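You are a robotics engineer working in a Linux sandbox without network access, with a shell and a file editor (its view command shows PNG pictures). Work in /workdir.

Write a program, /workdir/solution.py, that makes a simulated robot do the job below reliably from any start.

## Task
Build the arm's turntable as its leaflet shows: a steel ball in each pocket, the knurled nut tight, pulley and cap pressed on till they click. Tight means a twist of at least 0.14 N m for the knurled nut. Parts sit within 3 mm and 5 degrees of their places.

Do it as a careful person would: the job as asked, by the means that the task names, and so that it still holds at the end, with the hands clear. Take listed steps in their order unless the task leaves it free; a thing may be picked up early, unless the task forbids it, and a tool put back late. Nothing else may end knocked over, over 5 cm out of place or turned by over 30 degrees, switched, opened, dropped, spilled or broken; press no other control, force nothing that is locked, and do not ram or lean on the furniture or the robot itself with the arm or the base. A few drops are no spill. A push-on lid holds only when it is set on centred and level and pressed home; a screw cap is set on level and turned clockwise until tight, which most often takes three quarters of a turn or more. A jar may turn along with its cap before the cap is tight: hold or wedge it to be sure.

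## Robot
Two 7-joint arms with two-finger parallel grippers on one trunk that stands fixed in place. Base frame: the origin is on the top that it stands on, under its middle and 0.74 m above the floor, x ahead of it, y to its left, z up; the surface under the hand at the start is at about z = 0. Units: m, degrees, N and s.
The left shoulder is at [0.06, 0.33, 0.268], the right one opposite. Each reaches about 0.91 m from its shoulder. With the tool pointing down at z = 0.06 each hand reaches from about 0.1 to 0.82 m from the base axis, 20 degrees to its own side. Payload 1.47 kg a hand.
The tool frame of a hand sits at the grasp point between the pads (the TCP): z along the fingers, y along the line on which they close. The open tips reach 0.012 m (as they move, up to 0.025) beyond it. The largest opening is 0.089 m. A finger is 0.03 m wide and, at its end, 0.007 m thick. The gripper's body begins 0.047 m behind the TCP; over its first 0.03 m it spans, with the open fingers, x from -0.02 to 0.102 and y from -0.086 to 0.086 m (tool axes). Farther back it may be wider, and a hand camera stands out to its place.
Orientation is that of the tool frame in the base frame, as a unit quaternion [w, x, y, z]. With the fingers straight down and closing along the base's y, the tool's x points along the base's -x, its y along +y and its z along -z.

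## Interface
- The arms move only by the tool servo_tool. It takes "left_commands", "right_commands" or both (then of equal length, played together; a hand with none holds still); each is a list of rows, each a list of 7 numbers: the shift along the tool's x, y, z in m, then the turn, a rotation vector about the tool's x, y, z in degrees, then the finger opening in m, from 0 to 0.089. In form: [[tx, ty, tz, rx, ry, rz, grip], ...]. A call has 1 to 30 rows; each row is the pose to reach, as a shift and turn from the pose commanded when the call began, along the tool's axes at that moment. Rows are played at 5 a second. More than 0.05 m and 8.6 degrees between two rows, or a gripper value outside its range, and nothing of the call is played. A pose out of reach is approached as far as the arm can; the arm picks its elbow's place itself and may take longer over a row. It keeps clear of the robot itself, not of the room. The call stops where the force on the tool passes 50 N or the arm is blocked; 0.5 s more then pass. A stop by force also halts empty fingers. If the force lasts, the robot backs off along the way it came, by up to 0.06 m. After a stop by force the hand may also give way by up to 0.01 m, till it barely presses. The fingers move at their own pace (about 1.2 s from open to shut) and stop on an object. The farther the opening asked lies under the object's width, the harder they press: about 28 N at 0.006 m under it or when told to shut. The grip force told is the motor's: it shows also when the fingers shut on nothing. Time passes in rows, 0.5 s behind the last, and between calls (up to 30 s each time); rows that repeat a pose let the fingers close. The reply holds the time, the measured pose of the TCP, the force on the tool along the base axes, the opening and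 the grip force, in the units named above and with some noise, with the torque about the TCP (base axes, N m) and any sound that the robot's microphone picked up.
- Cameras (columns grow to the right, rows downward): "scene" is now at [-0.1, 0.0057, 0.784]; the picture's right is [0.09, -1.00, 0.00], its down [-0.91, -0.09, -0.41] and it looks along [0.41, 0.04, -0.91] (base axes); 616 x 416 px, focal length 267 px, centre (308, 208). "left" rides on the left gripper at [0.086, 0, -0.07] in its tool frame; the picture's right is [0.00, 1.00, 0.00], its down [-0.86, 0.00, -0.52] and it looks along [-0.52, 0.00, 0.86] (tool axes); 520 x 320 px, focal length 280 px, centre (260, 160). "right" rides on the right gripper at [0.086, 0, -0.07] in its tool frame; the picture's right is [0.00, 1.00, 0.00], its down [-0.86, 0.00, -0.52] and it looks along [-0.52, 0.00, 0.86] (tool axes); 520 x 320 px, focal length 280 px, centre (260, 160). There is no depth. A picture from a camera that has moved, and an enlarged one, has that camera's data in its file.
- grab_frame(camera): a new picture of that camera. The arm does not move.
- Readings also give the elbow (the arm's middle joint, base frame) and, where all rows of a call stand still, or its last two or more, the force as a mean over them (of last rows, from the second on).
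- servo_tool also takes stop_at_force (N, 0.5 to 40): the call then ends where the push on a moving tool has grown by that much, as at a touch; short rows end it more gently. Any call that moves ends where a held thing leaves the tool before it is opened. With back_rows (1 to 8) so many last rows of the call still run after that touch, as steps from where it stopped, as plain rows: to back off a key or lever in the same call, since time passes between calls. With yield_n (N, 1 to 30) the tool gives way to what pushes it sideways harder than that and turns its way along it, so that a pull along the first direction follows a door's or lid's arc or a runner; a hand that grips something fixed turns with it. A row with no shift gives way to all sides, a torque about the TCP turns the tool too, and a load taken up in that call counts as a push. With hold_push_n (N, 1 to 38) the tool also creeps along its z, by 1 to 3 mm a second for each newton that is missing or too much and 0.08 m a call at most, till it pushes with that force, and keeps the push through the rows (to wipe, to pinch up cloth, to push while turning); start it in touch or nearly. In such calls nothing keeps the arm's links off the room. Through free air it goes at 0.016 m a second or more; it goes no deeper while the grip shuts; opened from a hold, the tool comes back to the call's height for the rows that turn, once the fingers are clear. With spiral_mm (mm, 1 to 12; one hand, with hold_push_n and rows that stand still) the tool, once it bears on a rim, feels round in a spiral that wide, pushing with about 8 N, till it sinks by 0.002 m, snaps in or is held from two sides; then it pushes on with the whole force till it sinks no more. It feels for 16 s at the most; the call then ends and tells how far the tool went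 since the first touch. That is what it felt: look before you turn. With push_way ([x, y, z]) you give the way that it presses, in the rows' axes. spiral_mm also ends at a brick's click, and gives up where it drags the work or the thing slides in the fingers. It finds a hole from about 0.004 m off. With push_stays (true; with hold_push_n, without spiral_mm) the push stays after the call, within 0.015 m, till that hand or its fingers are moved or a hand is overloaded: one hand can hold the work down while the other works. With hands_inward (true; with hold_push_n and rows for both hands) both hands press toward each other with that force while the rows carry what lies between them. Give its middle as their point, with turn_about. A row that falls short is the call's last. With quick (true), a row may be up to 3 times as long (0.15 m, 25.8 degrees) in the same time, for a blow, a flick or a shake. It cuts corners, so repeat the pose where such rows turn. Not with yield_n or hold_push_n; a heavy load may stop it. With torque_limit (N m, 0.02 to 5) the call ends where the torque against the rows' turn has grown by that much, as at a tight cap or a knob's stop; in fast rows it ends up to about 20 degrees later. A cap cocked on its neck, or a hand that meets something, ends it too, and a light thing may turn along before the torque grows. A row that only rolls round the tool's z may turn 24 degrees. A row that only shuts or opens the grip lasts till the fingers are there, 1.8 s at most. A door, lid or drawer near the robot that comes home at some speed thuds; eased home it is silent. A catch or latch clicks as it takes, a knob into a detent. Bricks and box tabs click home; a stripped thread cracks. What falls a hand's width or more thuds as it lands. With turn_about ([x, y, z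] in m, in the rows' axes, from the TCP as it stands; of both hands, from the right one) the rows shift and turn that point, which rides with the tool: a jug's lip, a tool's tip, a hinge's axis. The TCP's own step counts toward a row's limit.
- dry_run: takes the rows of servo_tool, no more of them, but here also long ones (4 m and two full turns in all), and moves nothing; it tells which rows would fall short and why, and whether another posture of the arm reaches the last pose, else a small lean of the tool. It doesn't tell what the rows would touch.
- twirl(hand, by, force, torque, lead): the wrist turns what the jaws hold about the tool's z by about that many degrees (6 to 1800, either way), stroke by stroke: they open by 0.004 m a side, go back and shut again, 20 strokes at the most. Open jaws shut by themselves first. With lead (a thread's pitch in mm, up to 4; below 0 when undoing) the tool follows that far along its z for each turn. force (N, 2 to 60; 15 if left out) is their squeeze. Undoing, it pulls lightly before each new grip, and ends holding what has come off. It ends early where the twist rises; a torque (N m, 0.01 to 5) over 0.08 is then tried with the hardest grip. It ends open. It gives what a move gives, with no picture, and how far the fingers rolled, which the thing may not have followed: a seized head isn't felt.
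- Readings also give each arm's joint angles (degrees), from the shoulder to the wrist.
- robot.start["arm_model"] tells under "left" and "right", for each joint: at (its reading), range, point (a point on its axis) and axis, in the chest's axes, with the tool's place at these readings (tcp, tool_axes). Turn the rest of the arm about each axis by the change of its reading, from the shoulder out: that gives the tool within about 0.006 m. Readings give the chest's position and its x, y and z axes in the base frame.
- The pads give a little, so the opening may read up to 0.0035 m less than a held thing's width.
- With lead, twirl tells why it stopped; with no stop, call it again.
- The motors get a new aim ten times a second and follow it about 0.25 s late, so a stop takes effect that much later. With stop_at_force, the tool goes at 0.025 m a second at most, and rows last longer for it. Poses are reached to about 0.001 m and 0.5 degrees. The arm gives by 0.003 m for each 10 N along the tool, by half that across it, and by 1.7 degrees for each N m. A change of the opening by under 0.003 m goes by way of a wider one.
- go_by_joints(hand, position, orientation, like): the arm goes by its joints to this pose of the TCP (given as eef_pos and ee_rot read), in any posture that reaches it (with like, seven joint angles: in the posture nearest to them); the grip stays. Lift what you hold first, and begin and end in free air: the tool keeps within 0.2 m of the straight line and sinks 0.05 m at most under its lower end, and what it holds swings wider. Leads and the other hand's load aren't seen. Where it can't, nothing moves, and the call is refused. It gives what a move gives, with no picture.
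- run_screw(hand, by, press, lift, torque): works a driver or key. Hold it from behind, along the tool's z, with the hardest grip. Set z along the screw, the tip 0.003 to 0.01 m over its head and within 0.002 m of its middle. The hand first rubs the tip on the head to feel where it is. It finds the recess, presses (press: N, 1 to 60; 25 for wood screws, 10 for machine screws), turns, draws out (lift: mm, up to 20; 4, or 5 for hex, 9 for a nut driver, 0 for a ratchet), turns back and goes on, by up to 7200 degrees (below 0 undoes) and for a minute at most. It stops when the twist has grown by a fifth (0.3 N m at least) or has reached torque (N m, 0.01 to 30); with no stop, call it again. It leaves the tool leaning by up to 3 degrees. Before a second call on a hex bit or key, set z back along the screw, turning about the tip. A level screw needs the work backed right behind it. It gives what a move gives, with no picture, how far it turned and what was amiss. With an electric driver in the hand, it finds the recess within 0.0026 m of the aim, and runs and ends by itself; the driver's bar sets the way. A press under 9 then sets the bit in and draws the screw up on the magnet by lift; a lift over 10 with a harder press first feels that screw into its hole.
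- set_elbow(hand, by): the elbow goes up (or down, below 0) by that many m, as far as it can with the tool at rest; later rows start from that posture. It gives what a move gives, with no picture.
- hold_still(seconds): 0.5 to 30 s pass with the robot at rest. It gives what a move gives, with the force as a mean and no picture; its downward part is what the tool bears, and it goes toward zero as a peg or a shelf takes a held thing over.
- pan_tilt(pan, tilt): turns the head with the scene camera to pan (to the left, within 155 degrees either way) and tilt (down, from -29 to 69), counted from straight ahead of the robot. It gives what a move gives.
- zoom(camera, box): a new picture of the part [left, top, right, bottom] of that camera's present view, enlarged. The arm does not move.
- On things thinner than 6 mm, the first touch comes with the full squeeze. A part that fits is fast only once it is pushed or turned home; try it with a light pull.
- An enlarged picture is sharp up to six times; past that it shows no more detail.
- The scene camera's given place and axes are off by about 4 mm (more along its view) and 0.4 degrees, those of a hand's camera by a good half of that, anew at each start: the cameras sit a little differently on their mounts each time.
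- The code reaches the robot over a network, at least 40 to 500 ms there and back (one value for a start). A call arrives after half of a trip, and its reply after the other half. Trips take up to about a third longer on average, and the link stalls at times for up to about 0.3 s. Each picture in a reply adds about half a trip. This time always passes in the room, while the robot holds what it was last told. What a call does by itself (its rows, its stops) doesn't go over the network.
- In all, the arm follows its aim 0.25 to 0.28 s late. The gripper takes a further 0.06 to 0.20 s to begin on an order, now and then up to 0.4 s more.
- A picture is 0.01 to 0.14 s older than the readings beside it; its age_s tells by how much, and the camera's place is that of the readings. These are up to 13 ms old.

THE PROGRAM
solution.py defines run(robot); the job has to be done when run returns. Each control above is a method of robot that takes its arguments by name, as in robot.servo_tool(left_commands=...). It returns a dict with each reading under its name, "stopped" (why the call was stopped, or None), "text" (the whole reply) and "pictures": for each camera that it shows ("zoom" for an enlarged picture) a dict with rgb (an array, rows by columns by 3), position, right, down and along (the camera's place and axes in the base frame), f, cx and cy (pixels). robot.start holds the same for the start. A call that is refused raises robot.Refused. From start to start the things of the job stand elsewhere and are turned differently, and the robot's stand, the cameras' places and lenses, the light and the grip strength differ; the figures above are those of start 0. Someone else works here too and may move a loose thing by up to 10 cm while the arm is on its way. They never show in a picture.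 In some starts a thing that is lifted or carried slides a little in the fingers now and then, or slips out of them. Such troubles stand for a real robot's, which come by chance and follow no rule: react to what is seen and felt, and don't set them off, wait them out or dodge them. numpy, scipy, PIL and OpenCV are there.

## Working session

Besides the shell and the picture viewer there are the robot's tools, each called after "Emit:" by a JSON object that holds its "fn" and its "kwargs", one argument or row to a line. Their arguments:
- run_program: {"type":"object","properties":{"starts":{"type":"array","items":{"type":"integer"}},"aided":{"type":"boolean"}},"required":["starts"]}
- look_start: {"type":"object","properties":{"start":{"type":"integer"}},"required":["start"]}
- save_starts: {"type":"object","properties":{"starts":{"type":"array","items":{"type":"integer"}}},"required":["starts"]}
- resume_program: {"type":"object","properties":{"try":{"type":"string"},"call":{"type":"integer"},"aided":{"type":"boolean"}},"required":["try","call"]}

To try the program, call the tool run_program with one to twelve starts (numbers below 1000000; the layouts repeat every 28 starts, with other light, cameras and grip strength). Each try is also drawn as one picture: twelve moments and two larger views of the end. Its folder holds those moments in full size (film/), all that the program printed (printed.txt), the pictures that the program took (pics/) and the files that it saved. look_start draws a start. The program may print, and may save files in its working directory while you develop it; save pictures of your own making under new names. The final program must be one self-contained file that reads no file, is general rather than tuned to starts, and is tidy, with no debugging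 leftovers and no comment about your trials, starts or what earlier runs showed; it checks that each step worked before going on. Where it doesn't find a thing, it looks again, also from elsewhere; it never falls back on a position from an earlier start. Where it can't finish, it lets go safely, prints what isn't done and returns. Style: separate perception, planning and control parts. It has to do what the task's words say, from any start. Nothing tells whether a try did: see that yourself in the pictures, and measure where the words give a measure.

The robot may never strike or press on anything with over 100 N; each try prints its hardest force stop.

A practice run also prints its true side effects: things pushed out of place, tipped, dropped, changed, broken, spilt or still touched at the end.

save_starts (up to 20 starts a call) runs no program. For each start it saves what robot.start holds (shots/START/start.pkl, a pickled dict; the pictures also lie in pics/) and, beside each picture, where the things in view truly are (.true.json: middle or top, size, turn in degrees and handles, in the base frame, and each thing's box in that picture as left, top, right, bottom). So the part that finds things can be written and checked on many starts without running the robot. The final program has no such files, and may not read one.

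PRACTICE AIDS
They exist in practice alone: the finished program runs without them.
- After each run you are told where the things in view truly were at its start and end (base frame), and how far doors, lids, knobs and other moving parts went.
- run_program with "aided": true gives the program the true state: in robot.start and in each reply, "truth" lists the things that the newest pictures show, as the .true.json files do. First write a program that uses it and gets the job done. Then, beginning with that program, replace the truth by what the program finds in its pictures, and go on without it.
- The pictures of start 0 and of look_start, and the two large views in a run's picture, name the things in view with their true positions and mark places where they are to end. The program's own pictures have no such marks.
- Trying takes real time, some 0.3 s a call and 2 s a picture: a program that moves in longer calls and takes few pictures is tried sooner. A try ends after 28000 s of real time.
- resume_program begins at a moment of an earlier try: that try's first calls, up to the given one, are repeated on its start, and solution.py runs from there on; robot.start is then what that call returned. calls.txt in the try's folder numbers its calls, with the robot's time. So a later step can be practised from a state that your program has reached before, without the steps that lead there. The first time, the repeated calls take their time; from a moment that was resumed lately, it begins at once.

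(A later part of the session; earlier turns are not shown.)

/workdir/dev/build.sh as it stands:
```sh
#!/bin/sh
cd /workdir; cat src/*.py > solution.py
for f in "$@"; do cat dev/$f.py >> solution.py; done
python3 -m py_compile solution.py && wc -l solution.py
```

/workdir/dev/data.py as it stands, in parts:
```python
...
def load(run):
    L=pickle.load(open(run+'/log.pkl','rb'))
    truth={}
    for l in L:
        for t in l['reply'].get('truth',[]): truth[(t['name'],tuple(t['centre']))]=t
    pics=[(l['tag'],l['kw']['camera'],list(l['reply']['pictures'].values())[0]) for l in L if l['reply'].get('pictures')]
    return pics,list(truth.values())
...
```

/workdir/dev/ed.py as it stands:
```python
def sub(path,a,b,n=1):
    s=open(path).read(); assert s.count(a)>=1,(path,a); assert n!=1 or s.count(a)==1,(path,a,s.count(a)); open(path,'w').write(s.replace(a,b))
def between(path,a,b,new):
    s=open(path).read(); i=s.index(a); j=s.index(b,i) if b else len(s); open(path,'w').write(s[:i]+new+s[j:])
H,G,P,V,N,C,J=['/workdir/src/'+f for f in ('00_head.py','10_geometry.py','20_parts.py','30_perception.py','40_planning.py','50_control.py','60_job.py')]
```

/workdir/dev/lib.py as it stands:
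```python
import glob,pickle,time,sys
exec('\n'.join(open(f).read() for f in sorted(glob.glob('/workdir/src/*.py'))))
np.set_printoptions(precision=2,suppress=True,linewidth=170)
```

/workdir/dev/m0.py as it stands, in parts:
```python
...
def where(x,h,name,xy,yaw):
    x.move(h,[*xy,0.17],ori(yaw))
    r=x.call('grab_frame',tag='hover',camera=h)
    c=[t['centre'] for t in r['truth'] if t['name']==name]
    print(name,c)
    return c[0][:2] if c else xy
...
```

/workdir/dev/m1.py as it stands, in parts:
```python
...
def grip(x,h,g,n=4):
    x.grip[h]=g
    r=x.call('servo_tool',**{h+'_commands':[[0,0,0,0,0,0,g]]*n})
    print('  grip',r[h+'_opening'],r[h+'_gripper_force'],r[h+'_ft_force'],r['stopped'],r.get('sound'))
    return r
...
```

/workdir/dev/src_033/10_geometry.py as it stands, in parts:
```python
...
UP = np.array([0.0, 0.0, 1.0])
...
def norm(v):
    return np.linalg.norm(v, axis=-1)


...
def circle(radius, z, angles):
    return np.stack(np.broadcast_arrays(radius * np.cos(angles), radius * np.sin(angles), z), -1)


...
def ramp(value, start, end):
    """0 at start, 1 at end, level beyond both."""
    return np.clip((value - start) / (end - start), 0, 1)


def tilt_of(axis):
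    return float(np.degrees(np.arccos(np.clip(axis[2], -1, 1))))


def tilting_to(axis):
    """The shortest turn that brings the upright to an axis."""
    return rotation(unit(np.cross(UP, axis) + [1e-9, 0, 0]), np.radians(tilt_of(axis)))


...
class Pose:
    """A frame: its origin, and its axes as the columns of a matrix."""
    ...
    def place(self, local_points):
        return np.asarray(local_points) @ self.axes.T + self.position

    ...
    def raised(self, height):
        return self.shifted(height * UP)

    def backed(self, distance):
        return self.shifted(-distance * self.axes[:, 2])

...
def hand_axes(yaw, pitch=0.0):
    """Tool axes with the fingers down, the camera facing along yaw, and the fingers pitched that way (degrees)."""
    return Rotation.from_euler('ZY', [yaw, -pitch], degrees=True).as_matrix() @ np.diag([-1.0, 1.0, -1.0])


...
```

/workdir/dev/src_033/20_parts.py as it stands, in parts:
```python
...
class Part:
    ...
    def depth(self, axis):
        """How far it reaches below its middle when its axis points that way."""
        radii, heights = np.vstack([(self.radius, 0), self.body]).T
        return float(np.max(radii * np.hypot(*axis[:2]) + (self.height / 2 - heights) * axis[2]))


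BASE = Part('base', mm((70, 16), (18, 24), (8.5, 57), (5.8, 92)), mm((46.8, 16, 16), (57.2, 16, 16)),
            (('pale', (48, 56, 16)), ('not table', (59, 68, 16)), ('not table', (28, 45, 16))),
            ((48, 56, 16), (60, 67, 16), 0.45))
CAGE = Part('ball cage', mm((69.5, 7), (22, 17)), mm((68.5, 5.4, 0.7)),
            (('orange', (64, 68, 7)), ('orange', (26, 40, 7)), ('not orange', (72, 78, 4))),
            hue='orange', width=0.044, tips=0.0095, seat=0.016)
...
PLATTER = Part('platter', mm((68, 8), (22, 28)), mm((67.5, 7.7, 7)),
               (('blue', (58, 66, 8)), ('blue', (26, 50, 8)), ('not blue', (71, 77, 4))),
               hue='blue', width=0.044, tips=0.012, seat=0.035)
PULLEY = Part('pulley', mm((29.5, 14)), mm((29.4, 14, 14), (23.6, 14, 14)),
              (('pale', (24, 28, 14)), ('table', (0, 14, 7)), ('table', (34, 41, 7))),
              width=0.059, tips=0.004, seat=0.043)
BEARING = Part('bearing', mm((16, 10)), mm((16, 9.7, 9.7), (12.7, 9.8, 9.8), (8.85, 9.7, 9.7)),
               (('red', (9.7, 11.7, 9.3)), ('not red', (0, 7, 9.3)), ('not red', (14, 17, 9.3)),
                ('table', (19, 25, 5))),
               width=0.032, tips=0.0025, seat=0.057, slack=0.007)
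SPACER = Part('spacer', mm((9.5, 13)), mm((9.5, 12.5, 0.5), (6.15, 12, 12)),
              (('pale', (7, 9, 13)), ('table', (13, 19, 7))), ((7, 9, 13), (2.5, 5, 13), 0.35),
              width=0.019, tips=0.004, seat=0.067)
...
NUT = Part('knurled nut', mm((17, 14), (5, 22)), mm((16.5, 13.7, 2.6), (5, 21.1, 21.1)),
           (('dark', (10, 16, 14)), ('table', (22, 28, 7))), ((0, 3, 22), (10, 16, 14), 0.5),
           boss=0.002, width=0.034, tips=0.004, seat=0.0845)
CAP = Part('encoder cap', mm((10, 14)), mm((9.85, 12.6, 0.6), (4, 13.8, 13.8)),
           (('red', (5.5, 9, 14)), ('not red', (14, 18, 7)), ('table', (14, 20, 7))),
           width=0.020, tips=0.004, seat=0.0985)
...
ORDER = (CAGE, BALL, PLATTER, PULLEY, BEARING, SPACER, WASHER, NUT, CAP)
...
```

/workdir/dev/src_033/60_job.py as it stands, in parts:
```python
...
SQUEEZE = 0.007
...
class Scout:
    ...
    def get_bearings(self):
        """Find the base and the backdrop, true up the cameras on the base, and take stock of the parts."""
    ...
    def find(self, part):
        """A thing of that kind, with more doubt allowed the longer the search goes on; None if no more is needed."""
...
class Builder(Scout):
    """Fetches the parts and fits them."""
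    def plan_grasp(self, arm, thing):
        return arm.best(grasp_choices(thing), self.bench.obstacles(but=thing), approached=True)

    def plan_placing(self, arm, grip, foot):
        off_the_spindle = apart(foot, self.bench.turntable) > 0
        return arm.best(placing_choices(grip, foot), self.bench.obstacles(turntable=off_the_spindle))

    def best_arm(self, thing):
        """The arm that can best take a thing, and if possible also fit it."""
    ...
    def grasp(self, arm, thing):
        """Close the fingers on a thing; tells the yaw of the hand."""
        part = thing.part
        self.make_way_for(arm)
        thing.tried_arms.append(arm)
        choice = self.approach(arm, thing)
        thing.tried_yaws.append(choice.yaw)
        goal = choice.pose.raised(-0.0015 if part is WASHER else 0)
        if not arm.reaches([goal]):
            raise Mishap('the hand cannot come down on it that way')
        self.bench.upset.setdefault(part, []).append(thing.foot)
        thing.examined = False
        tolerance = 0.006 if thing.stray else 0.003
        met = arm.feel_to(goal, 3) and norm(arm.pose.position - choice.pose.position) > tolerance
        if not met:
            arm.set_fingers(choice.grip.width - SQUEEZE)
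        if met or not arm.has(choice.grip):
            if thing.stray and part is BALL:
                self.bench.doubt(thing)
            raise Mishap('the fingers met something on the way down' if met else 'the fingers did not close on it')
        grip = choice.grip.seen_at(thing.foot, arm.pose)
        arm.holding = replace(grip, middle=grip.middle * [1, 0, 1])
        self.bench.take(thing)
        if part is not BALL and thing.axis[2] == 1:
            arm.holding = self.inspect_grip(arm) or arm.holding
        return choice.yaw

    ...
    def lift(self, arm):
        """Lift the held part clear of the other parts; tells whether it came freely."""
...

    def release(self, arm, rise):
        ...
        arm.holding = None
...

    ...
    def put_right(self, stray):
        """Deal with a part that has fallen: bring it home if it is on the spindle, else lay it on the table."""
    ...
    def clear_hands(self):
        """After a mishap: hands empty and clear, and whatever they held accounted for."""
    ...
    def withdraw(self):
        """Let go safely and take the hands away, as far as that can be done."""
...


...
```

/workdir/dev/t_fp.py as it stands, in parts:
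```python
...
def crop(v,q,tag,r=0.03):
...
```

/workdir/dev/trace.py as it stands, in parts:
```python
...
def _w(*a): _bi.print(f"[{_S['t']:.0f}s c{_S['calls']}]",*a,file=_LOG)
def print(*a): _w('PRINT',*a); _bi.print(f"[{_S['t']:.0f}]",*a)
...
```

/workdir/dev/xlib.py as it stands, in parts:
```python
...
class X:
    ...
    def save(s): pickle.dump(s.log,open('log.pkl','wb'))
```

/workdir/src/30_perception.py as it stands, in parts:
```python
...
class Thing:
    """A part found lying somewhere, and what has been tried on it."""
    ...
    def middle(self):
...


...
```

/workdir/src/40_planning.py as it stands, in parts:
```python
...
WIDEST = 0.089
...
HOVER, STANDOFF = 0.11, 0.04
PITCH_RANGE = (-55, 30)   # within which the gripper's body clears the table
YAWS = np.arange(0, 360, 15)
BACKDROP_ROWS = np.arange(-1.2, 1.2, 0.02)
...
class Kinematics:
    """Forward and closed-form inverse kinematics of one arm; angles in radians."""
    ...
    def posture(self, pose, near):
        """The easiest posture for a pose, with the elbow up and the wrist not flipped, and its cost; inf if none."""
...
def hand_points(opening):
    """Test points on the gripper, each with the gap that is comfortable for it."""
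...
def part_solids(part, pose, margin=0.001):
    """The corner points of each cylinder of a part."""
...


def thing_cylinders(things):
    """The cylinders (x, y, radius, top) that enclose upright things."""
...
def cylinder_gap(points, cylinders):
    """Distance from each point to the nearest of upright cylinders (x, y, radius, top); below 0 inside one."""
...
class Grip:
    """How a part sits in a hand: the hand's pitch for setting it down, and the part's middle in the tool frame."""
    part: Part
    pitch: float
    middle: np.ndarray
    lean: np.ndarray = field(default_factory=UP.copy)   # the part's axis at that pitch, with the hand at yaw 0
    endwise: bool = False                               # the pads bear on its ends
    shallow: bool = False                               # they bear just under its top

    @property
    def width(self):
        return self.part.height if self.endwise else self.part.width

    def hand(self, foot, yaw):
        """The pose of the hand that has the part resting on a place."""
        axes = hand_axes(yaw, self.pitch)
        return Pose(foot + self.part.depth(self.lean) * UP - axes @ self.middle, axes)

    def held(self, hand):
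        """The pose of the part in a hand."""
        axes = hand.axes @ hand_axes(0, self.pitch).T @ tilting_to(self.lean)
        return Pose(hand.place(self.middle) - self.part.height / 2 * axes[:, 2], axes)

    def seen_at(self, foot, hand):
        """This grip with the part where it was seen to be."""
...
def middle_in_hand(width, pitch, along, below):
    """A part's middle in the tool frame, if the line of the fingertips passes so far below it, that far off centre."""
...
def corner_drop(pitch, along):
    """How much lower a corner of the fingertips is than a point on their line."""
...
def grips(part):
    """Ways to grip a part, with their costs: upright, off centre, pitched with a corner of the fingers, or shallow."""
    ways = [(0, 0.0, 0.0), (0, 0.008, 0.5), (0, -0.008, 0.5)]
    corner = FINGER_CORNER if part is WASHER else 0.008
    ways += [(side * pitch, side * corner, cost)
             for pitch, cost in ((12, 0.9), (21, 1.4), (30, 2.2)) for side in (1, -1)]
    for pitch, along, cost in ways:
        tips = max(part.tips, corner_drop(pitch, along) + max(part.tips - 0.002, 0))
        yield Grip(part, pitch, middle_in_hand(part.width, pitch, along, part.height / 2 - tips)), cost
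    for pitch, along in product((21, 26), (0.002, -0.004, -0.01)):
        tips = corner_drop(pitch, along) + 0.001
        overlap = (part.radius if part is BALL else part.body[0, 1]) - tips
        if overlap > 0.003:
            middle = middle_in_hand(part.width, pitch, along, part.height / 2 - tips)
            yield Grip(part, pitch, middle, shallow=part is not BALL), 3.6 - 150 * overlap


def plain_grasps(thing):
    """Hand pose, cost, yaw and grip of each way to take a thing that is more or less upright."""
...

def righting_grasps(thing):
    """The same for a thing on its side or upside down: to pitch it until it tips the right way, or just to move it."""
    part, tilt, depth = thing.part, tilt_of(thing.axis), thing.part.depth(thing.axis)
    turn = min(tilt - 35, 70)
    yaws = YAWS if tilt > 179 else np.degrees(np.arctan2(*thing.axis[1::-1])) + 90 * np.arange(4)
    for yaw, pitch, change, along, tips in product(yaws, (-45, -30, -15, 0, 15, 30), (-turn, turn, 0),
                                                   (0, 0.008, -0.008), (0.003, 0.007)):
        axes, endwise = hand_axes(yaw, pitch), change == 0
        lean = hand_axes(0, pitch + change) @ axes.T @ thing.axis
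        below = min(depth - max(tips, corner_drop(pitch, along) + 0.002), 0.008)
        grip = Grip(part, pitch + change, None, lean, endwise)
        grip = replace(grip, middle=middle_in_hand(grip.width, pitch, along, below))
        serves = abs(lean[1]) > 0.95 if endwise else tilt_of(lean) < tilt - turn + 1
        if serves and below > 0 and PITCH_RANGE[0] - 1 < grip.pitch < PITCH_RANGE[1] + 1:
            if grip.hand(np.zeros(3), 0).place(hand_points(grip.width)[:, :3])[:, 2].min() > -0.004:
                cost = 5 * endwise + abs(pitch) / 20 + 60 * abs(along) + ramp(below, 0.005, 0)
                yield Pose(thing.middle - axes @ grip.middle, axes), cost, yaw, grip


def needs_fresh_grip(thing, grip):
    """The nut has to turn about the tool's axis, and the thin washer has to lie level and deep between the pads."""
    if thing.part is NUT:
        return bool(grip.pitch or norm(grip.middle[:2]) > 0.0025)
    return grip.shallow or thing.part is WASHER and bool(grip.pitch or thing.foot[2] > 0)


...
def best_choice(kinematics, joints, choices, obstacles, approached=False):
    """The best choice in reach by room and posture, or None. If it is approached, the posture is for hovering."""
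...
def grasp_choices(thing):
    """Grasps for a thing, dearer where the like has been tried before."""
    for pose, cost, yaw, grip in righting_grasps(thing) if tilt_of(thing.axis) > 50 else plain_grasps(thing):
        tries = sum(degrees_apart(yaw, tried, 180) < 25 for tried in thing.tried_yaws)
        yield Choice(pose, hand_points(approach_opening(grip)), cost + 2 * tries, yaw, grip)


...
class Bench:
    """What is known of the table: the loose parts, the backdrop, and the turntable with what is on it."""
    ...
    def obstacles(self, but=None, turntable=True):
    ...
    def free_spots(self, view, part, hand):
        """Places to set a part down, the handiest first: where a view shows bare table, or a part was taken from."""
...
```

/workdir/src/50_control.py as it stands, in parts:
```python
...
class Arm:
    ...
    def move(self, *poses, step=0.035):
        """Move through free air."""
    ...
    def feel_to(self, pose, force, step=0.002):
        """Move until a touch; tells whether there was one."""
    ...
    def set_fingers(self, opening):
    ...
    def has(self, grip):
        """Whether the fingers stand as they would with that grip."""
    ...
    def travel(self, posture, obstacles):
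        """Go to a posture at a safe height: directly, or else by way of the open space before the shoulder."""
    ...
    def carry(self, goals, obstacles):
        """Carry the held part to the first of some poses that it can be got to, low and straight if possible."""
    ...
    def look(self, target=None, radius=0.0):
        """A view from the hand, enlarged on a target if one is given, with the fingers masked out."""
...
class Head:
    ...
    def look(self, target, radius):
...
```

Emit:
{"fn": "resume_program", "kwargs": {
  "try": "033_start15",
  "call": 410,
  "aided": true
}}

```text
start 15: the program ran to its end; ended at 871 s after 22 calls; force stops 0; side effects: none; picture: runs/039_start15/film.png
truly, at the start (base frame, m): turntable base middle [0.323, -0.02, 0.046], turned -90.0 degrees; ball cage middle [0.327, 0.228, 0.009], turned 155.0 degrees; steel ball middle [0.1, -0.131, 0.01], turned 156.0 degrees; steel ball middle [0.303, 0.095, 0.01], turned 24.0 degrees; steel ball middle [0.191, -0.255, 0.01], turned 11.0 degrees; steel ball middle [0.173, 0.071, 0.01], turned -12.0 degrees; steel ball middle [0.51, -0.114, 0.01], turned -77.0 degrees; steel ball middle [0.154, -0.006, 0.01], turned -10.0 degrees; steel ball middle [0.415, -0.284, 0.01], turned -102.0 degrees; steel ball middle [0.424, -0.145, 0.01], turned 105.0 degrees; steel ball middle [0.424, -0.375, 0.01], turned 140.0 degrees; steel ball middle [0.351, 0.087, 0.01], turned -17.0 degrees; platter middle [0.528, 0.215, 0.014], turned 128.0 degrees; sealed bearing middle [0.184, -0.088, 0.005], turned -172.0 degrees; nylon spacer middle [0.452, -0.032, 0.007], turned -36.0 degrees; brass washer middle [0.361, -0.209, 0.007], turned -106.0 degrees
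truly, at the end (base frame, m): turntable base middle [0.323, -0.02, 0.046], turned -90.0 degrees; ball cage middle [0.323, -0.02, 0.025], turned 146.0 degrees; steel ball middle [0.305, 0.029, 0.025], turned -9.0 degrees; steel ball middle [0.336, 0.031, 0.025], turned -30.0 degrees; platter middle [0.323, -0.02, 0.049], turned 82.0 degrees; sealed bearing middle [0.323, -0.02, 0.062], turned -152.0 degrees; nylon spacer middle [0.323, -0.02, 0.074], turned -53.0 degrees; brass washer middle [0.323, -0.02, 0.082], turned -151.0 degrees; toothed pulley middle [0.323, -0.02, 0.05], turned -120.0 degrees; knurled nut middle [0.323, -0.02, 0.096], turned -107.0 degrees; encoder cap middle [0.179, -0.328, 0.007], turned 79.0 degrees; terminal block middle [0.32, 0.42, 0.011], turned -90.0 degrees; terminal block middle [0.248, 0.42, 0.011], turned -90.0 degrees; terminal block middle [0.392, 0.42, 0.011], turned -90.0 degrees; red fuse middle [0.308, 0.355, 0.019], turned -90.0 degrees; yellow fuse middle [0.25, 0.355, 0.019], turned -90.0 degrees
[859] (0.18, -0.33) [([0.179, -0.328, 0.007], 0)]
[862] (0.1, -0.25) [([0.179, -0.328, 0.007], 0)]
[866] (0.1, -0.42) [([0.179, -0.328, 0.007], 0)]
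[868] (0.1, -0.42) [([0.179, -0.328, 0.007], 0)]
[871] (0.1, -0.25) [([0.179, -0.328, 0.007], 0)]
```

```bash
cd /workdir && python3 - <<'EOF'
from PIL import Image
im=Image.open('runs/033_start15/film.png').convert('RGB')
out=Image.new('RGB',(1200,400))
out.paste(im.crop((840,760,1040,960)).resize((400,400),Image.BICUBIC),(0,0))
out.paste(im.crop((490,480,590,580)).resize((400,400),Image.BICUBIC),(400,0))
out.paste(im.crop((360,780,520,940)).resize((400,400),Image.BICUBIC),(800,0))
out.save('dev/m.png')
EOF
grep -E "detect" runs/039_start15/trace.txt; sed -n '360,395p' runs/033_start15/calls.txt | awk '{printf "%s:%d:%s ", $1,$2,substr($4,1,2)}'; sed -n '430,529p' runs/033_start15/calls.txt | awk '{printf "%d:%s ", $2,substr($4,1,1)}'
```

```text
[859s c13]   detect [('cap', 180.0, -330.0, 1.0)]
[862s c15]   detect [('cap', 181.0, -327.0, 0.98)]
[866s c18]   detect [('cap', 178.0, -331.0, 0.99)]
[868s c20]   detect [('cap', 177.0, -330.0, 0.98)]
[871s c22]   detect [('cap', 181.0, -326.0, 0.96)]
360:640:zo 361:641:se 362:641:zo 363:644:se 364:661:se 365:662:se 366:662:zo 367:663:se 368:664:se 369:665:zo 370:667:go 371:668:se 372:668:zo 373:670:se 374:670:zo 375:670:dr 376:675:se 377:677:se 378:677:zo 379:677:dr 380:679:se 381:680:dr 382:683:se 383:683:zo 384:685:se 385:685:zo 386:687:se 387:738:tw 388:790:tw 389:841:tw 390:842:se 391:843:se 392:843:zo 393:845:go 394:845:zo 395:846:zo 889:g 889:z 892:g 892:z 896:g 898:g 898:z 903:g 903:z 907:g 909:g 910:g 912:g 912:z 915:g 917:g 917:z 919:g 921:g 921:z 925:g 925:z 925:z 926:z 926:z 926:z 927:z 931:g 931:z 935:g 937:g 937:z 941:g 943:g 943:z 946:g 949:g 950:z 952:g 952:z 955:g 955:z 958:g 958:z 963:g 963:z 965:g 965:z 967:g 967:z 969:g 969:z 971:g 971:z 973:g 973:z 981:g 981:z 981:z 982:z 982:z 982:z 983:z 985:g 985:z 988:g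 991:g 992:g 994:g 994:z 996:g 998:g 1000:g 1000:z 1004:g 1004:z 1007:g 1007:z 1011:g 1011:z 1014:g 1014:z 1017:g 1019:g 1021:g 1021:z 1025:g 1027:g 1028:z 1030:g 1030:z 1032:g 1032:z 1034:g 1034:z 1036:g 1036:z 1043:s 1044:s 1047:g 
```

View /workdir/dev/m.png

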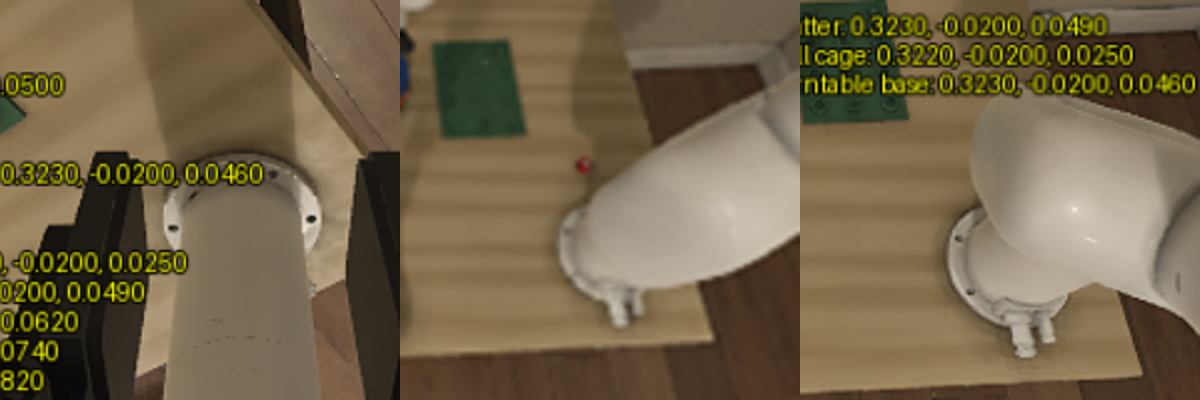

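```bash
cd /workdir && python3 - <<'EOF'
from PIL import Image
im=Image.open('runs/033_start20/film.png').convert('RGB')
im.crop((334,738,374,770)).resize((500,400),Image.BICUBIC).save('dev/m.png')
EOF
grep -h "RECOGNISE knurled" runs/0[23]*/trace.txt | grep -oE "TRUE.*" | awk '{print $4,$5}' | sort | uniq -c | sort -rn | head -12
cat > dev/t_leaf.py <<'EOF'
import sys; sys.path.insert(0,'dev')
from lib import *
st=pickle.load(open('shots/20/start.pkl','rb')); K={s:Kinematics(st['arm_model'][s],np.array(st['chest position'])) for s in('left','right')}
b=Bench(np.array([0.323,0.03,0])); b.mounted=[BASE,*ORDER[:7]]; b.front=np.where((BACKDROP_ROWS>-0.27)&(BACKDROP_ROWS<0.15),0.552,0.732)
def extent(part,axis,way):
    pose=Pose(-part.height/2*axis,tilting_to(axis)); return max((s@way).max() for s in part_solids(part,pose,0))
for part,tilt in ((NUT,146),(NUT,90),(CAP,90),(CAP,180),(SPACER,90),(BEARING,90)):
  for name,edge,way in (('leaf',np.array([0.551,-0.047,0]),np.array([1,0,0])),('base',b.turntable+[0.071,0,0],np.array([-1,0,0])),('base2',b.turntable+[0,-0.071,0],np.array([0,1,0]))):
    row=[]
    for az in range(0,360,30) if tilt<180 else (0,):
        axis=circle(np.sin(np.radians(tilt)),np.cos(np.radians(tilt)),np.radians(az+7))
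        mid=edge-way*extent(part,axis,way)+part.depth(axis)*UP
        t=Thing(part,mid-part.height/2*axis,axis=axis,stray=True)
        C=[c for s,k in K.items() if (c:=best_choice(k,np.radians(st[s+'_joint angles']),grasp_choices(t),b.obstacles(),True))]
        c=min(C,key=lambda c:c.cost,default=None)
        row.append(' --- ' if c is None else f"{c.crowding:4.1f}{'e' if c.grip.endwise else ' '}")
    print(part.name[-6:],f'{tilt:3d} {name:5s}',' '.join(row))
EOF
python3 dev/t_leaf.py
```

```text
    135  
    126 17.0], 90)
     23 11.0], 0)
     16 21.0], 90)
      2 15.0], 32)
      1 11.0], 149)
ed nut 146 leaf   ---   ---   ---   ---   0.7   0.4   0.4   0.7   1.4   ---   ---   --- 
ed nut 146 base   0.0   0.7   ---   ---   ---   1.7   1.6   2.3   ---   ---   2.3   0.5 
ed nut 146 base2  ---   ---   1.7   1.6   2.3   ---   ---   2.3   0.0   0.0   0.7   --- 
ed nut  90 leaf   ---   0.9e  0.6e  0.1e  0.7   0.7   0.5   0.8   0.4e  0.2e  0.8e  1.3e
ed nut  90 base   0.0   0.6   0.0e  0.2e  1.0e  2.0   1.5   ---   0.3e  0.1e  0.3e  0.4 
ed nut  90 base2  0.0e  1.0e  2.0   1.5   ---   0.3e  0.0e  0.3e  0.4   0.0   0.6   0.0e
er cap  90 leaf   ---   1.0e  0.8e  0.6e  0.9e  1.0   0.8   1.0   0.8e  0.6e  0.9e  1.4e
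er cap  90 base   0.5   2.1   0.8e  0.5e  1.7e  ---   2.6   ---   0.8e  0.5e  1.7e  1.4 
er cap  90 base2  0.5e  1.7e  ---   2.6   ---   0.8e  0.5e  1.7e  1.4   0.5   2.1   0.8e
er cap 180 leaf   0.9 
er cap 180 base   1.4 
er cap 180 base2  1.4 
spacer  90 leaf   ---   1.0e  0.8e  0.7e  0.9e  1.0   0.8   1.1   0.8e  0.7e  0.9e  1.4e
spacer  90 base   0.6   2.3   0.9e  0.6e  1.8e  ---   2.7   ---   0.9e  0.6e  1.8e  1.5 
spacer  90 base2  0.6e  1.8e  ---   2.7   ---   0.9e  0.6e  1.8e  1.5   0.6   2.3   0.9e
earing  90 leaf   ---   0.9e  0.5e  0.3e  0.9   0.9   0.8   0.8   0.5e  0.3e  0.6e  1.4e
earing  90 base   0.3   1.9   0.1e  0.0e  0.6e  ---   2.7   1.5e  0.1e  0.0e  0.6e  0.9 
earing  90 base2  0.0e  0.6e  ---   2.7   1.7e  0.1e  0.0e  0.6e  0.9   0.6   1.9   0.1e
```

View /workdir/dev/m.png

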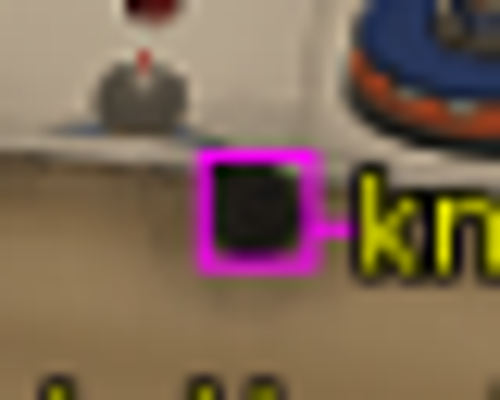

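```bash
cd /workdir/dev && cat tumble.py | head -40; grep -n "Grip(\|endwise" ../src/*.py; cat > m12.py <<'EOF'
from ed import *
between(N,'    part: Part\n    pitch: float','    def hand(self, foot, yaw):','''    part: Part
    width: float
    pitch: float
    middle: np.ndarray
    lean: np.ndarray = field(default_factory=UP.copy)   # the part's axis at that pitch, with the hand at yaw 0
    shallow: bool = False                               # the pads bear just under its top

    @property
    def narrowest(self):
        """The least width that the part may turn to as the fingers close."""
        return self.width if abs(self.lean[1]) < 0.1 else self.part.body[0, 1]

''')
sub(N,'yield Grip(part, pitch, middle_in_hand(part.width, pitch, along, part.height / 2 - tips)), cost','yield Grip(part, part.width, pitch, middle_in_hand(part.width, pitch, along, part.height / 2 - tips)), cost')
sub(N,'yield Grip(part, pitch, middle, shallow','yield Grip(part, part.width, pitch, middle, shallow')
between(N,'def righting_grasps(thing):','def needs_fresh_grip','''def tumbled_grasps(thing):
    """The same for a thing on its side or upside down: to pitch it until it tips the right way, or just to move it."""
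    part, tilt, depth = thing.part, tilt_of(thing.axis), thing.part.depth(thing.axis)
    turn, yaws = min(tilt - 35, 70), YAWS + np.degrees(np.arctan2(*thing.axis[1::-1]))
    righting = product(yaws if tilt > 179 else yaws[0] + (0, 180), (-45, -30, -15, 0, 15, 30), (-turn, turn))
    moving = product(yaws, (-15, 0, 15, 30), [0])
    for (yaw, pitch, change), along, tips in product([*righting, *moving], (0, 0.008, -0.008), (0.003, 0.007)):
        axes = hand_axes(yaw, pitch)
        lean = hand_axes(0, pitch + change) @ axes.T @ thing.axis
        width, below = part.span(lean[1]), min(depth - max(tips, corner_drop(pitch, along) + 0.002), 0.008)
        grip = Grip(part, width, pitch + change, middle_in_hand(width, pitch, along, below), lean)
        serves = not change or tilt_of(lean) < tilt - turn + 1
        if serves and below > 0 and PITCH_RANGE[0] - 1 < grip.pitch < PITCH_RANGE[1] + 1:
            if grip.hand(np.zeros(3), 0).place(hand_points(width)[:, :3])[:, 2].min() > -0.004:
                cost = abs(pitch) / 20 + 60 * abs(along) + ramp(below, 0.005, 0)
                cost += 0 if change else 5 + 3 * abs(lean[1]) * norm(lean[::2])
                yield Pose(thing.middle - axes @ grip.middle, axes), cost, yaw, grip


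''')
sub(N,'righting_grasps(thing) if','tumbled_grasps(thing) if')
sub(P,'''        return float(np.max(radii * np.hypot(*axis[:2]) + (self.height / 2 - heights) * axis[2]))
''','''        return float(np.max(radii * np.hypot(*axis[:2]) + (self.height / 2 - heights) * axis[2]))

    def span(self, cosine):
        """Its width along a line at an angle to its axis, as far as the fingers can take it in."""
        sine = np.sqrt(abs(1 - cosine ** 2))
        return round(min(self.depth([sine, 0, cosine]) + self.depth([sine, 0, -cosine]), 0.075), 4)
''')
sub(J,'''            arm.set_fingers(choice.grip.width - SQUEEZE)
        if met or not arm.has(choice.grip):
''','''            arm.set_fingers(choice.grip.narrowest - SQUEEZE)
        grip = replace(choice.grip, width=float(np.clip(arm.opening + 0.001, choice.grip.narrowest, choice.grip.width)))
        if met or not arm.has(grip):
''')
sub(J,'grip = choice.grip.seen_at(thing.foot, arm.pose)','grip = grip.seen_at(thing.foot, arm.pose)')
EOF
python3 m12.py; cd ..; time python3 dev/t_leaf.py
```

```text
# ======== dev: drop parts on purpose and practise standing them up again
LISTS=[(CAP,CAGE,SPACER,NUT,PULLEY),(NUT,SPACER,CAP,CAGE,BEARING),(SPACER,CAP,PLATTER,NUT,WASHER)]
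LIMIT=5
def _drop(b,part,rng):
    thing=b.find(part); arm=b.best_arm(thing); b.grasp(arm,thing); b.lift(arm); g=arm.holding; B=b.bench
    if part in (CAGE,PLATTER):
        yaw=yaw_and_pitch(arm.pose.axes)[0]; d=unit((arm.pose.position-B.turntable)*[1,1,0])
        arm.carry([g.hand(B.turntable+d*rng.uniform(0.02,0.1)+0.11*UP,yaw+k) for k in(0,30,-30,60,-60)],B.obstacles())
    else:
        spots=B.free_spots(b.head.look(B.turntable,0.4),part,arm.pose.position)
        p=-70 if part.height>0.009 else -30
        g2=replace(g,pitch=p,lean=hand_axes(0,p)@hand_axes(0,g.pitch).T@UP)
        for spot in spots:
            c=b.plan_placing(arm,g2,spot+0.035*UP)
            if c and c.crowding<0.5 and c.cost<2: break
        arm.holding=g2; arm.carry([c.pose.raised(rng.uniform(0,0.02))],B.obstacles())
    arm.set_fingers(min(part.width+0.012,WIDEST))
def run(robot):
    b=Builder(robot); b.get_bearings(); B=b.bench; rng=np.random.default_rng(int(abs(B.turntable[0]*1e6+B.turntable[1]*1e7)))
    for part in LISTS[rng.integers(3)][:LIMIT]:
        try: _drop(b,part,rng); _w('DROP',part.name)
        except (Mishap,Stuck) as m: _w('PRINT drop failed',m)
        trouble=True; fool=part in (CAP,NUT) and rng.random()<0.5
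        for k in range(7):
            try:
                if trouble: b.clear_hands()
                t=b.find(part); trouble=False
                if not t.stray or apart(t.foot,B.turntable)==0 and part is CAGE: print(part.name,'stands after',k,_truth(part,t.foot)); break
                if fool and 80<tilt_of(t.axis)<100: fool=False; t.foot=t.foot+part.height*t.axis; t.axis=-t.axis; _w('FOOL')
                if apart(t.foot,B.turntable)==0: t.foot=t.foot+[0.0006,0,0]
                b.put_right(t)
            except Mishap as m: print(part.name,m); trouble=True
            except Stuck as m: print(part.name,'STUCK',m); break
        else: print(part.name,'GAVE UP')
        B.upset.discard(part)
    b.withdraw()
../src/40_planning.py:192:    endwise: bool = False                               # the pads bear on its ends
../src/40_planning.py:197:        return self.part.height if self.endwise else self.part.width
../src/40_planning.py:238:        yield Grip(part, pitch, middle_in_hand(part.width, pitch, along, part.height / 2 - tips)), cost
../src/40_planning.py:244:            yield Grip(part, pitch, middle, shallow=part is not BALL), 3.6 - 150 * overlap
../src/40_planning.py:261:        axes, endwise = hand_axes(yaw, pitch), change == 0
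../src/40_planning.py:264:        grip = Grip(part, pitch + change, None, lean, endwise)
../src/40_planning.py:266:        serves = abs(lean[1]) > 0.95 if endwise else tilt_of(lean) < tilt - turn + 1
../src/40_planning.py:269:                cost = 5 * endwise + abs(pitch) / 20 + 60 * abs(along) + ramp(below, 0.005, 0)Traceback (most recent call last):
  File "/workdir/dev/t_leaf.py", line 16, in <module>
    row.append(' --- ' if c is None else f"{c.crowding:4.1f}{'e' if c.grip.endwise else ' '}")
                                                                    ^^^^^^^^^^^^^^
AttributeError: 'Grip' object has no attribute 'endwise'

real	0m0.653s
user	0m0.777s
sys	0m0.068s
```

```bash
cd /workdir/dev && cat > m13.py <<'EOF'
from ed import *
between(P,'''        """Its width along a line''','\n\n\nBASE =','''        """Its width along a line at an angle to its axis."""
        sine = np.sqrt(abs(1 - cosine ** 2))
        return round(self.depth([sine, 0, cosine]) + self.depth([sine, 0, -cosine]), 4)''')
sub(N,'''    for pose, cost, yaw, grip in tumbled_grasps(thing) if tilt_of(thing.axis) > 50 else plain_grasps(thing):
''','''    tumbled = tilt_of(thing.axis) > 50 and 2 * thing.part.radius < WIDEST
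    for pose, cost, yaw, grip in tumbled_grasps(thing) if tumbled else plain_grasps(thing):
''')
EOF
python3 m13.py; cd ..; sed -i "s/{'e' if c.grip.endwise else ' '}/{' ' if tilt_of(c.grip.lean)<tilt-5 else 'm' if abs(c.grip.lean[1])<0.1 else 'e' if abs(c.grip.lean[1])>0.99 else 's'}/" dev/t_leaf.py; time python3 dev/t_leaf.py
```

```text
ed nut 146 leaf   0.4m  0.3s  0.3s  0.3s  0.7   0.4   0.4   0.7   0.2s  0.3s  0.3s  0.4s
ed nut 146 base   0.0   0.7   0.2s  0.3s  0.3s  0.3s  0.3m  0.3s  0.3s  0.3s  0.2s  0.5 
ed nut 146 base2  0.0s  0.0s  0.0s  0.0m  0.0s  0.0s  0.0s  0.2s  0.0   0.0   0.7   0.2s
ed nut  90 leaf   0.5m  0.5s  0.6e  0.1e  0.7   0.7   0.5   0.8   0.4e  0.2e  0.3s  0.6s
ed nut  90 base   0.0   0.6   0.0e  0.2e  0.2s  0.1s  0.1m  0.0s  0.3e  0.1e  0.3e  0.4 
ed nut  90 base2  0.0e  0.0s  0.1s  0.1m  0.0s  0.3e  0.0e  0.3e  0.4   0.0   0.6   0.0e
er cap  90 leaf   0.8m  0.6s  0.6s  0.6e  0.6s  1.0   0.8   1.0   0.6s  0.6e  0.6s  0.7s
er cap  90 base   0.5   0.3s  0.3s  0.5e  0.2s  0.5s  0.5m  0.3s  0.3s  0.5e  0.2s  0.5s
er cap  90 base2  0.5e  0.2s  0.5s  0.5m  0.3s  0.3s  0.5e  0.2s  0.5s  0.5   0.3s  0.3s
er cap 180 leaf   1.0 
er cap 180 base   0.6m
er cap 180 base2  0.6m
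spacer  90 leaf   0.8m  0.6s  0.6s  0.7e  0.6s  1.0   0.8   0.6s  0.6s  0.7e  0.6s  0.7s
spacer  90 base   0.6   0.4s  0.4s  0.6e  0.3s  0.3s  0.6m  0.4s  0.4s  0.6e  0.3s  0.3s
spacer  90 base2  0.6e  0.3s  0.7s  0.6m  0.4s  0.4s  0.6e  0.3s  0.7s  0.6   0.4s  0.4s
earing  90 leaf   0.8m  0.5s  0.5e  0.3e  0.9   0.9   0.8   0.8   0.5e  0.3e  0.3s  0.6s
earing  90 base   0.3   0.0s  0.1e  0.0e  0.4s  0.3s  0.6m  0.0s  0.1e  0.0e  0.4s  0.9 
earing  90 base2  0.0e  0.4s  0.3s  0.6m  0.0s  0.1e  0.0e  0.4s  0.9   0.6   0.0s  0.1e
real	1m15.516s
user	1m15.598s
sys	0m0.056s
```

```bash
cd /workdir && cat > dev/spots2.py <<'EOF'


# ======== dev: leave tumbled parts beside obstacles and stand them up again
def _tumble(b,part):
    thing=b.find(part); arm=b.best_arm(thing); b.grasp(arm,thing); b.lift(arm); g=arm.holding; B=b.bench
    g2=replace(g,pitch=-70,lean=hand_axes(0,-70)@hand_axes(0,g.pitch).T@UP)
    for spot in B.free_spots(b.head.look(B.turntable,0.4),part,arm.pose.position):
        c=b.plan_placing(arm,g2,spot+0.02*UP)
        if c and c.crowding<0.6 and c.cost<3: break
    arm.holding=g2; arm.carry([c.pose],B.obstacles()); arm.set_fingers(part.width+0.012); b.clear_hands()
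def _leave(b,t,kind,rng):
    B,part=b.bench,t.part; arm=b.arms[1]; tg=tumbled_grasps
    for _ in range(40):
        if kind=='leaf': y=B.turntable[1]+rng.uniform(-0.25,0.08); edge,way=np.array([np.interp(y,BACKDROP_ROWS,B.front)-0.002,y,0]),np.array([1.,0,0])
        else: way=circle(1,0,rng.uniform(0,7)); edge=B.turntable-0.073*way
        if edge[0]>0.65 or cylinder_gap(edge,np.array(thing_cylinders([o for o in B.things if o is not t])))<0.06 or (kind=='base' and way[1]>0.5): continue
        W=[w for w in tg(t) if w[1]>=5 and w[3].pitch==0 and w[3].middle[0]==0]; w=W[rng.integers(len(W))]
        yaw=np.degrees(np.arctan2(way[1],way[0])); g=w[3]
        spot=edge-way*part.depth([norm(g.lean[1:]),0,-g.lean[0]]); pose=g.hand(spot,yaw)
        q,cost=arm.kinematics.posture(pose.backed(HOVER),arm.joints)
        globals()['tumbled_grasps']=lambda t:[w]
        try:
            if cost>3 or not (k:=b.plan_grasp(arm,t)) or k.cost>9: continue
            _w('SKEW',np.round(g.lean,2),g.width); b.grasp(arm,t); b.lift(arm)
        finally: globals()['tumbled_grasps']=tg
        arm.travel(q,B.obstacles()); arm.move(pose.backed(STANDOFF)); arm.feel_to(pose.raised(-0.001),3); _w('HELD',arm.has(arm.holding),arm.holding.width)
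        b.release(arm,0.08); B.lost=[Thing(part,spot-0.03*way,stray=True)]; B.upset[part].append(spot); return
def _run(robot):
    b=Builder(robot); b.get_bearings(); B=b.bench; rng=np.random.default_rng(int(abs(B.turntable[0]*1e6))); B.mounted+=[CAGE,PLATTER,PULLEY]
    for part,fool in ((NUT,1),(CAP,0),(NUT,0),(SPACER,0),(CAP,1),(NUT,1)):
        kind=str(rng.choice(['leaf','base'])); B.misses=[]
        try:
            _tumble(b,part); t=b.find(part)
            if fool and 80<tilt_of(t.axis)<100: t.foot=t.foot+part.height*t.axis; t.axis=-t.axis; b.put_right(t); t=b.find(part)
            if tilt_of(t.axis)<50: print('not tumbled',part.name); continue
            _leave(b,t,kind,rng)
        except (Mishap,Stuck) as m: print('setup failed',m)
        _w('CASE',part.name,kind); t0=_S['t']; trouble=True; tilts=[]
        for k in range(9):
            try:
                if trouble: b.clear_hands()
                t=b.find(part); trouble=False; tilts.append(round(tilt_of(t.axis)))
                if not t.stray: print(part.name,kind,'stands',tilts,round(_S['t']-t0)); break
                b.put_right(t)
            except Mishap as m: print(part.name,m); trouble=True
            except Stuck as m: print(part.name,'STUCK',m); break
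        else: print(part.name,'GAVE UP')
    b.withdraw()
EOF
dev/build.sh trace spots2
```

```text
2282 solution.py
```

Emit:
{"fn": "run_program", "kwargs": {
  "starts": [20,45],
  "aided": true
}}

```text
start 20: the program ran to its end; ended at 1284 s after 782 calls; force stops 0; side effects: none; picture: runs/040_start20/film.png
truly, at the start (base frame, m): turntable base middle [0.323, 0.03, 0.046], turned -90.0 degrees; ball cage middle [0.261, 0.219, 0.009], turned -65.0 degrees; steel ball middle [0.271, -0.283, 0.01], turned 12.0 degrees; steel ball middle [0.342, -0.071, 0.01], turned 98.0 degrees; steel ball middle [0.452, -0.098, 0.01], turned 71.0 degrees; steel ball middle [0.245, -0.238, 0.01], turned 176.0 degrees; steel ball middle [0.151, 0.049, 0.01], turned -174.0 degrees; steel ball middle [0.475, -0.189, 0.01], turned -124.0 degrees; steel ball middle [0.123, -0.196, 0.01], turned 24.0 degrees; steel ball middle [0.511, -0.251, 0.01], turned -64.0 degrees; steel ball middle [0.397, -0.241, 0.01], turned 105.0 degrees; platter middle [0.524, 0.262, 0.014], turned -80.0 degrees; sealed bearing middle [0.441, 0.025, 0.005], turned 136.0 degrees; nylon spacer middle [0.494, -0.096, 0.007], turned 142.0 degrees; brass washer middle [0.346, -0.18, 0.009], turned -81.0 degrees; toothed pulley middle [0.461, 0.112, 0.007], turned -53.0 degrees
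truly, at the end (base frame, m): turntable base middle [0.323, 0.03, 0.046], turned -90.0 degrees; ball cage middle [0.261, 0.219, 0.009], turned -65.0 degrees; steel ball middle [0.271, -0.283, 0.01], turned 12.0 degrees; steel ball middle [0.342, -0.071, 0.01], turned 98.0 degrees; steel ball middle [0.197, -0.017, 0.01], turned -175.0 degrees; steel ball middle [0.452, -0.098, 0.01], turned 71.0 degrees; steel ball middle [0.245, -0.238, 0.01], turned 176.0 degrees; steel ball middle [0.151, 0.049, 0.01], turned -174.0 degrees; steel ball middle [0.475, -0.189, 0.01], turned -124.0 degrees; steel ball middle [0.123, -0.196, 0.01], turned 24.0 degrees; steel ball middle [0.511, -0.251, 0.01], turned -64.0 degrees; steel ball middle [0.397, -0.241, 0.01], turned 105.0 degrees; platter middle [0.548, 0.291, 0.014], turned -81.0 degrees; sealed bearing middle [0.441, 0.025, 0.005], turned 136.0 degrees; nylon spacer middle [0.509, -0.031, 0.007], turned 141.0 degrees; brass washer middle [0.346, -0.18, 0.009], turned -81.0 degrees
[280] knurled nut it slipped out of the fingers
[411] knurled nut leaf stands [148, 147, 89, 0] 230
[609] encoder cap base stands [89, 91, 0] 110
[658] not tumbled knurled nut
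[672] setup failed its outline does not show where it should
[678] spacer base stands [0] 5
[807] setup failed the fingers met something on the way down
[839] encoder cap the fingers met something on the way down
[1004] encoder cap base stands [180, 180, 92, 87, 0] 197
[1275] knurled nut leaf stands [148, 89, 0] 135

start 45: the program ran to its end; ended at 1208 s after 801 calls; force stops 0; side effects: none; picture: runs/040_start45/film.png
truly, at the start (base frame, m): turntable base middle [0.324, -0.038, 0.046], turned -89.0 degrees; ball cage middle [0.202, 0.203, 0.009], turned -153.0 degrees; steel ball middle [0.307, -0.215, 0.014], turned -52.0 degrees; steel ball middle [0.466, -0.134, 0.01], turned 179.0 degrees; steel ball middle [0.456, -0.097, 0.01], turned -22.0 degrees; steel ball middle [0.432, -0.254, 0.01], turned 87.0 degrees; steel ball middle [0.51, -0.128, 0.01], turned 106.0 degrees; steel ball middle [0.307, -0.395, 0.01], turned -3.0 degrees; steel ball middle [0.349, -0.164, 0.014], turned -112.0 degrees; steel ball middle [0.502, -0.187, 0.01], turned 148.0 degrees; platter middle [0.492, 0.213, 0.014], turned -129.0 degrees; sealed bearing middle [0.216, -0.063, 0.005], turned 108.0 degrees; nylon spacer middle [0.437, -0.2, 0.007], turned -35.0 degrees; brass washer middle [0.35, -0.22, 0.007], turned -98.0 degrees; toothed pulley middle [0.461, -0.024, 0.007], turned -142.0 degrees; knurled nut middle [0.305, -0.325, 0.011], turned -152.0 degrees
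truly, at the end (base frame, m): turntable base middle [0.324, -0.038, 0.046], turned -89.0 degrees; ball cage middle [0.202, 0.203, 0.009], turned -153.0 degrees; steel ball middle [0.307, -0.215, 0.014], turned -52.0 degrees; steel ball middle [0.466, -0.134, 0.01], turned 179.0 degrees; steel ball middle [0.175, -0.113, 0.01], turned 84.0 degrees; steel ball middle [0.456, -0.097, 0.01], turned -22.0 degrees; steel ball middle [0.432, -0.254, 0.01], turned 87.0 degrees; steel ball middle [0.51, -0.128, 0.01], turned 106.0 degrees; steel ball middle [0.307, -0.395, 0.01], turned -3.0 degrees; steel ball middle [0.349, -0.164, 0.014], turned -112.0 degrees; steel ball middle [0.191, -0.242, 0.01], turned -172.0 degrees; steel ball middle [0.502, -0.187, 0.01], turned 148.0 degrees; platter middle [0.492, 0.213, 0.014], turned -129.0 degrees; sealed bearing middle [0.216, -0.063, 0.005], turned 108.0 degrees; nylon spacer middle [0.303, 0.04, 0.01], turned -165.0 degrees; brass washer middle [0.35, -0.22, 0.007], turned -98.0 degrees
[198] knurled nut base stands [33, 0] 66
[455] encoder cap base stands [180, 180, 93, 0] 169
[543] not tumbled knurled nut
[713] spacer it lies out of reach
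[758] spacer it lies out of reach
[976] spacer STUCK the spacer cannot be made out anywhere
[1136] encoder cap base stands [180, 93, 0] 110
[1179] setup failed the right hand did not get there
[1182] knurled nut the right hand did not get there
[1185] knurled nut the right hand did not get there
[1188] knurled nut the right hand did not get there
[1190] knurled nut the right hand did not get there
[1194] knurled nut the right hand did not get there
[1196] knurled nut the right hand did not get there
[1199] knurled nut the right hand did not get there
[1201] knurled nut the right hand did not get there
[1204] knurled nut the right hand did not get there
[1204] knurled nut GAVE UP
```

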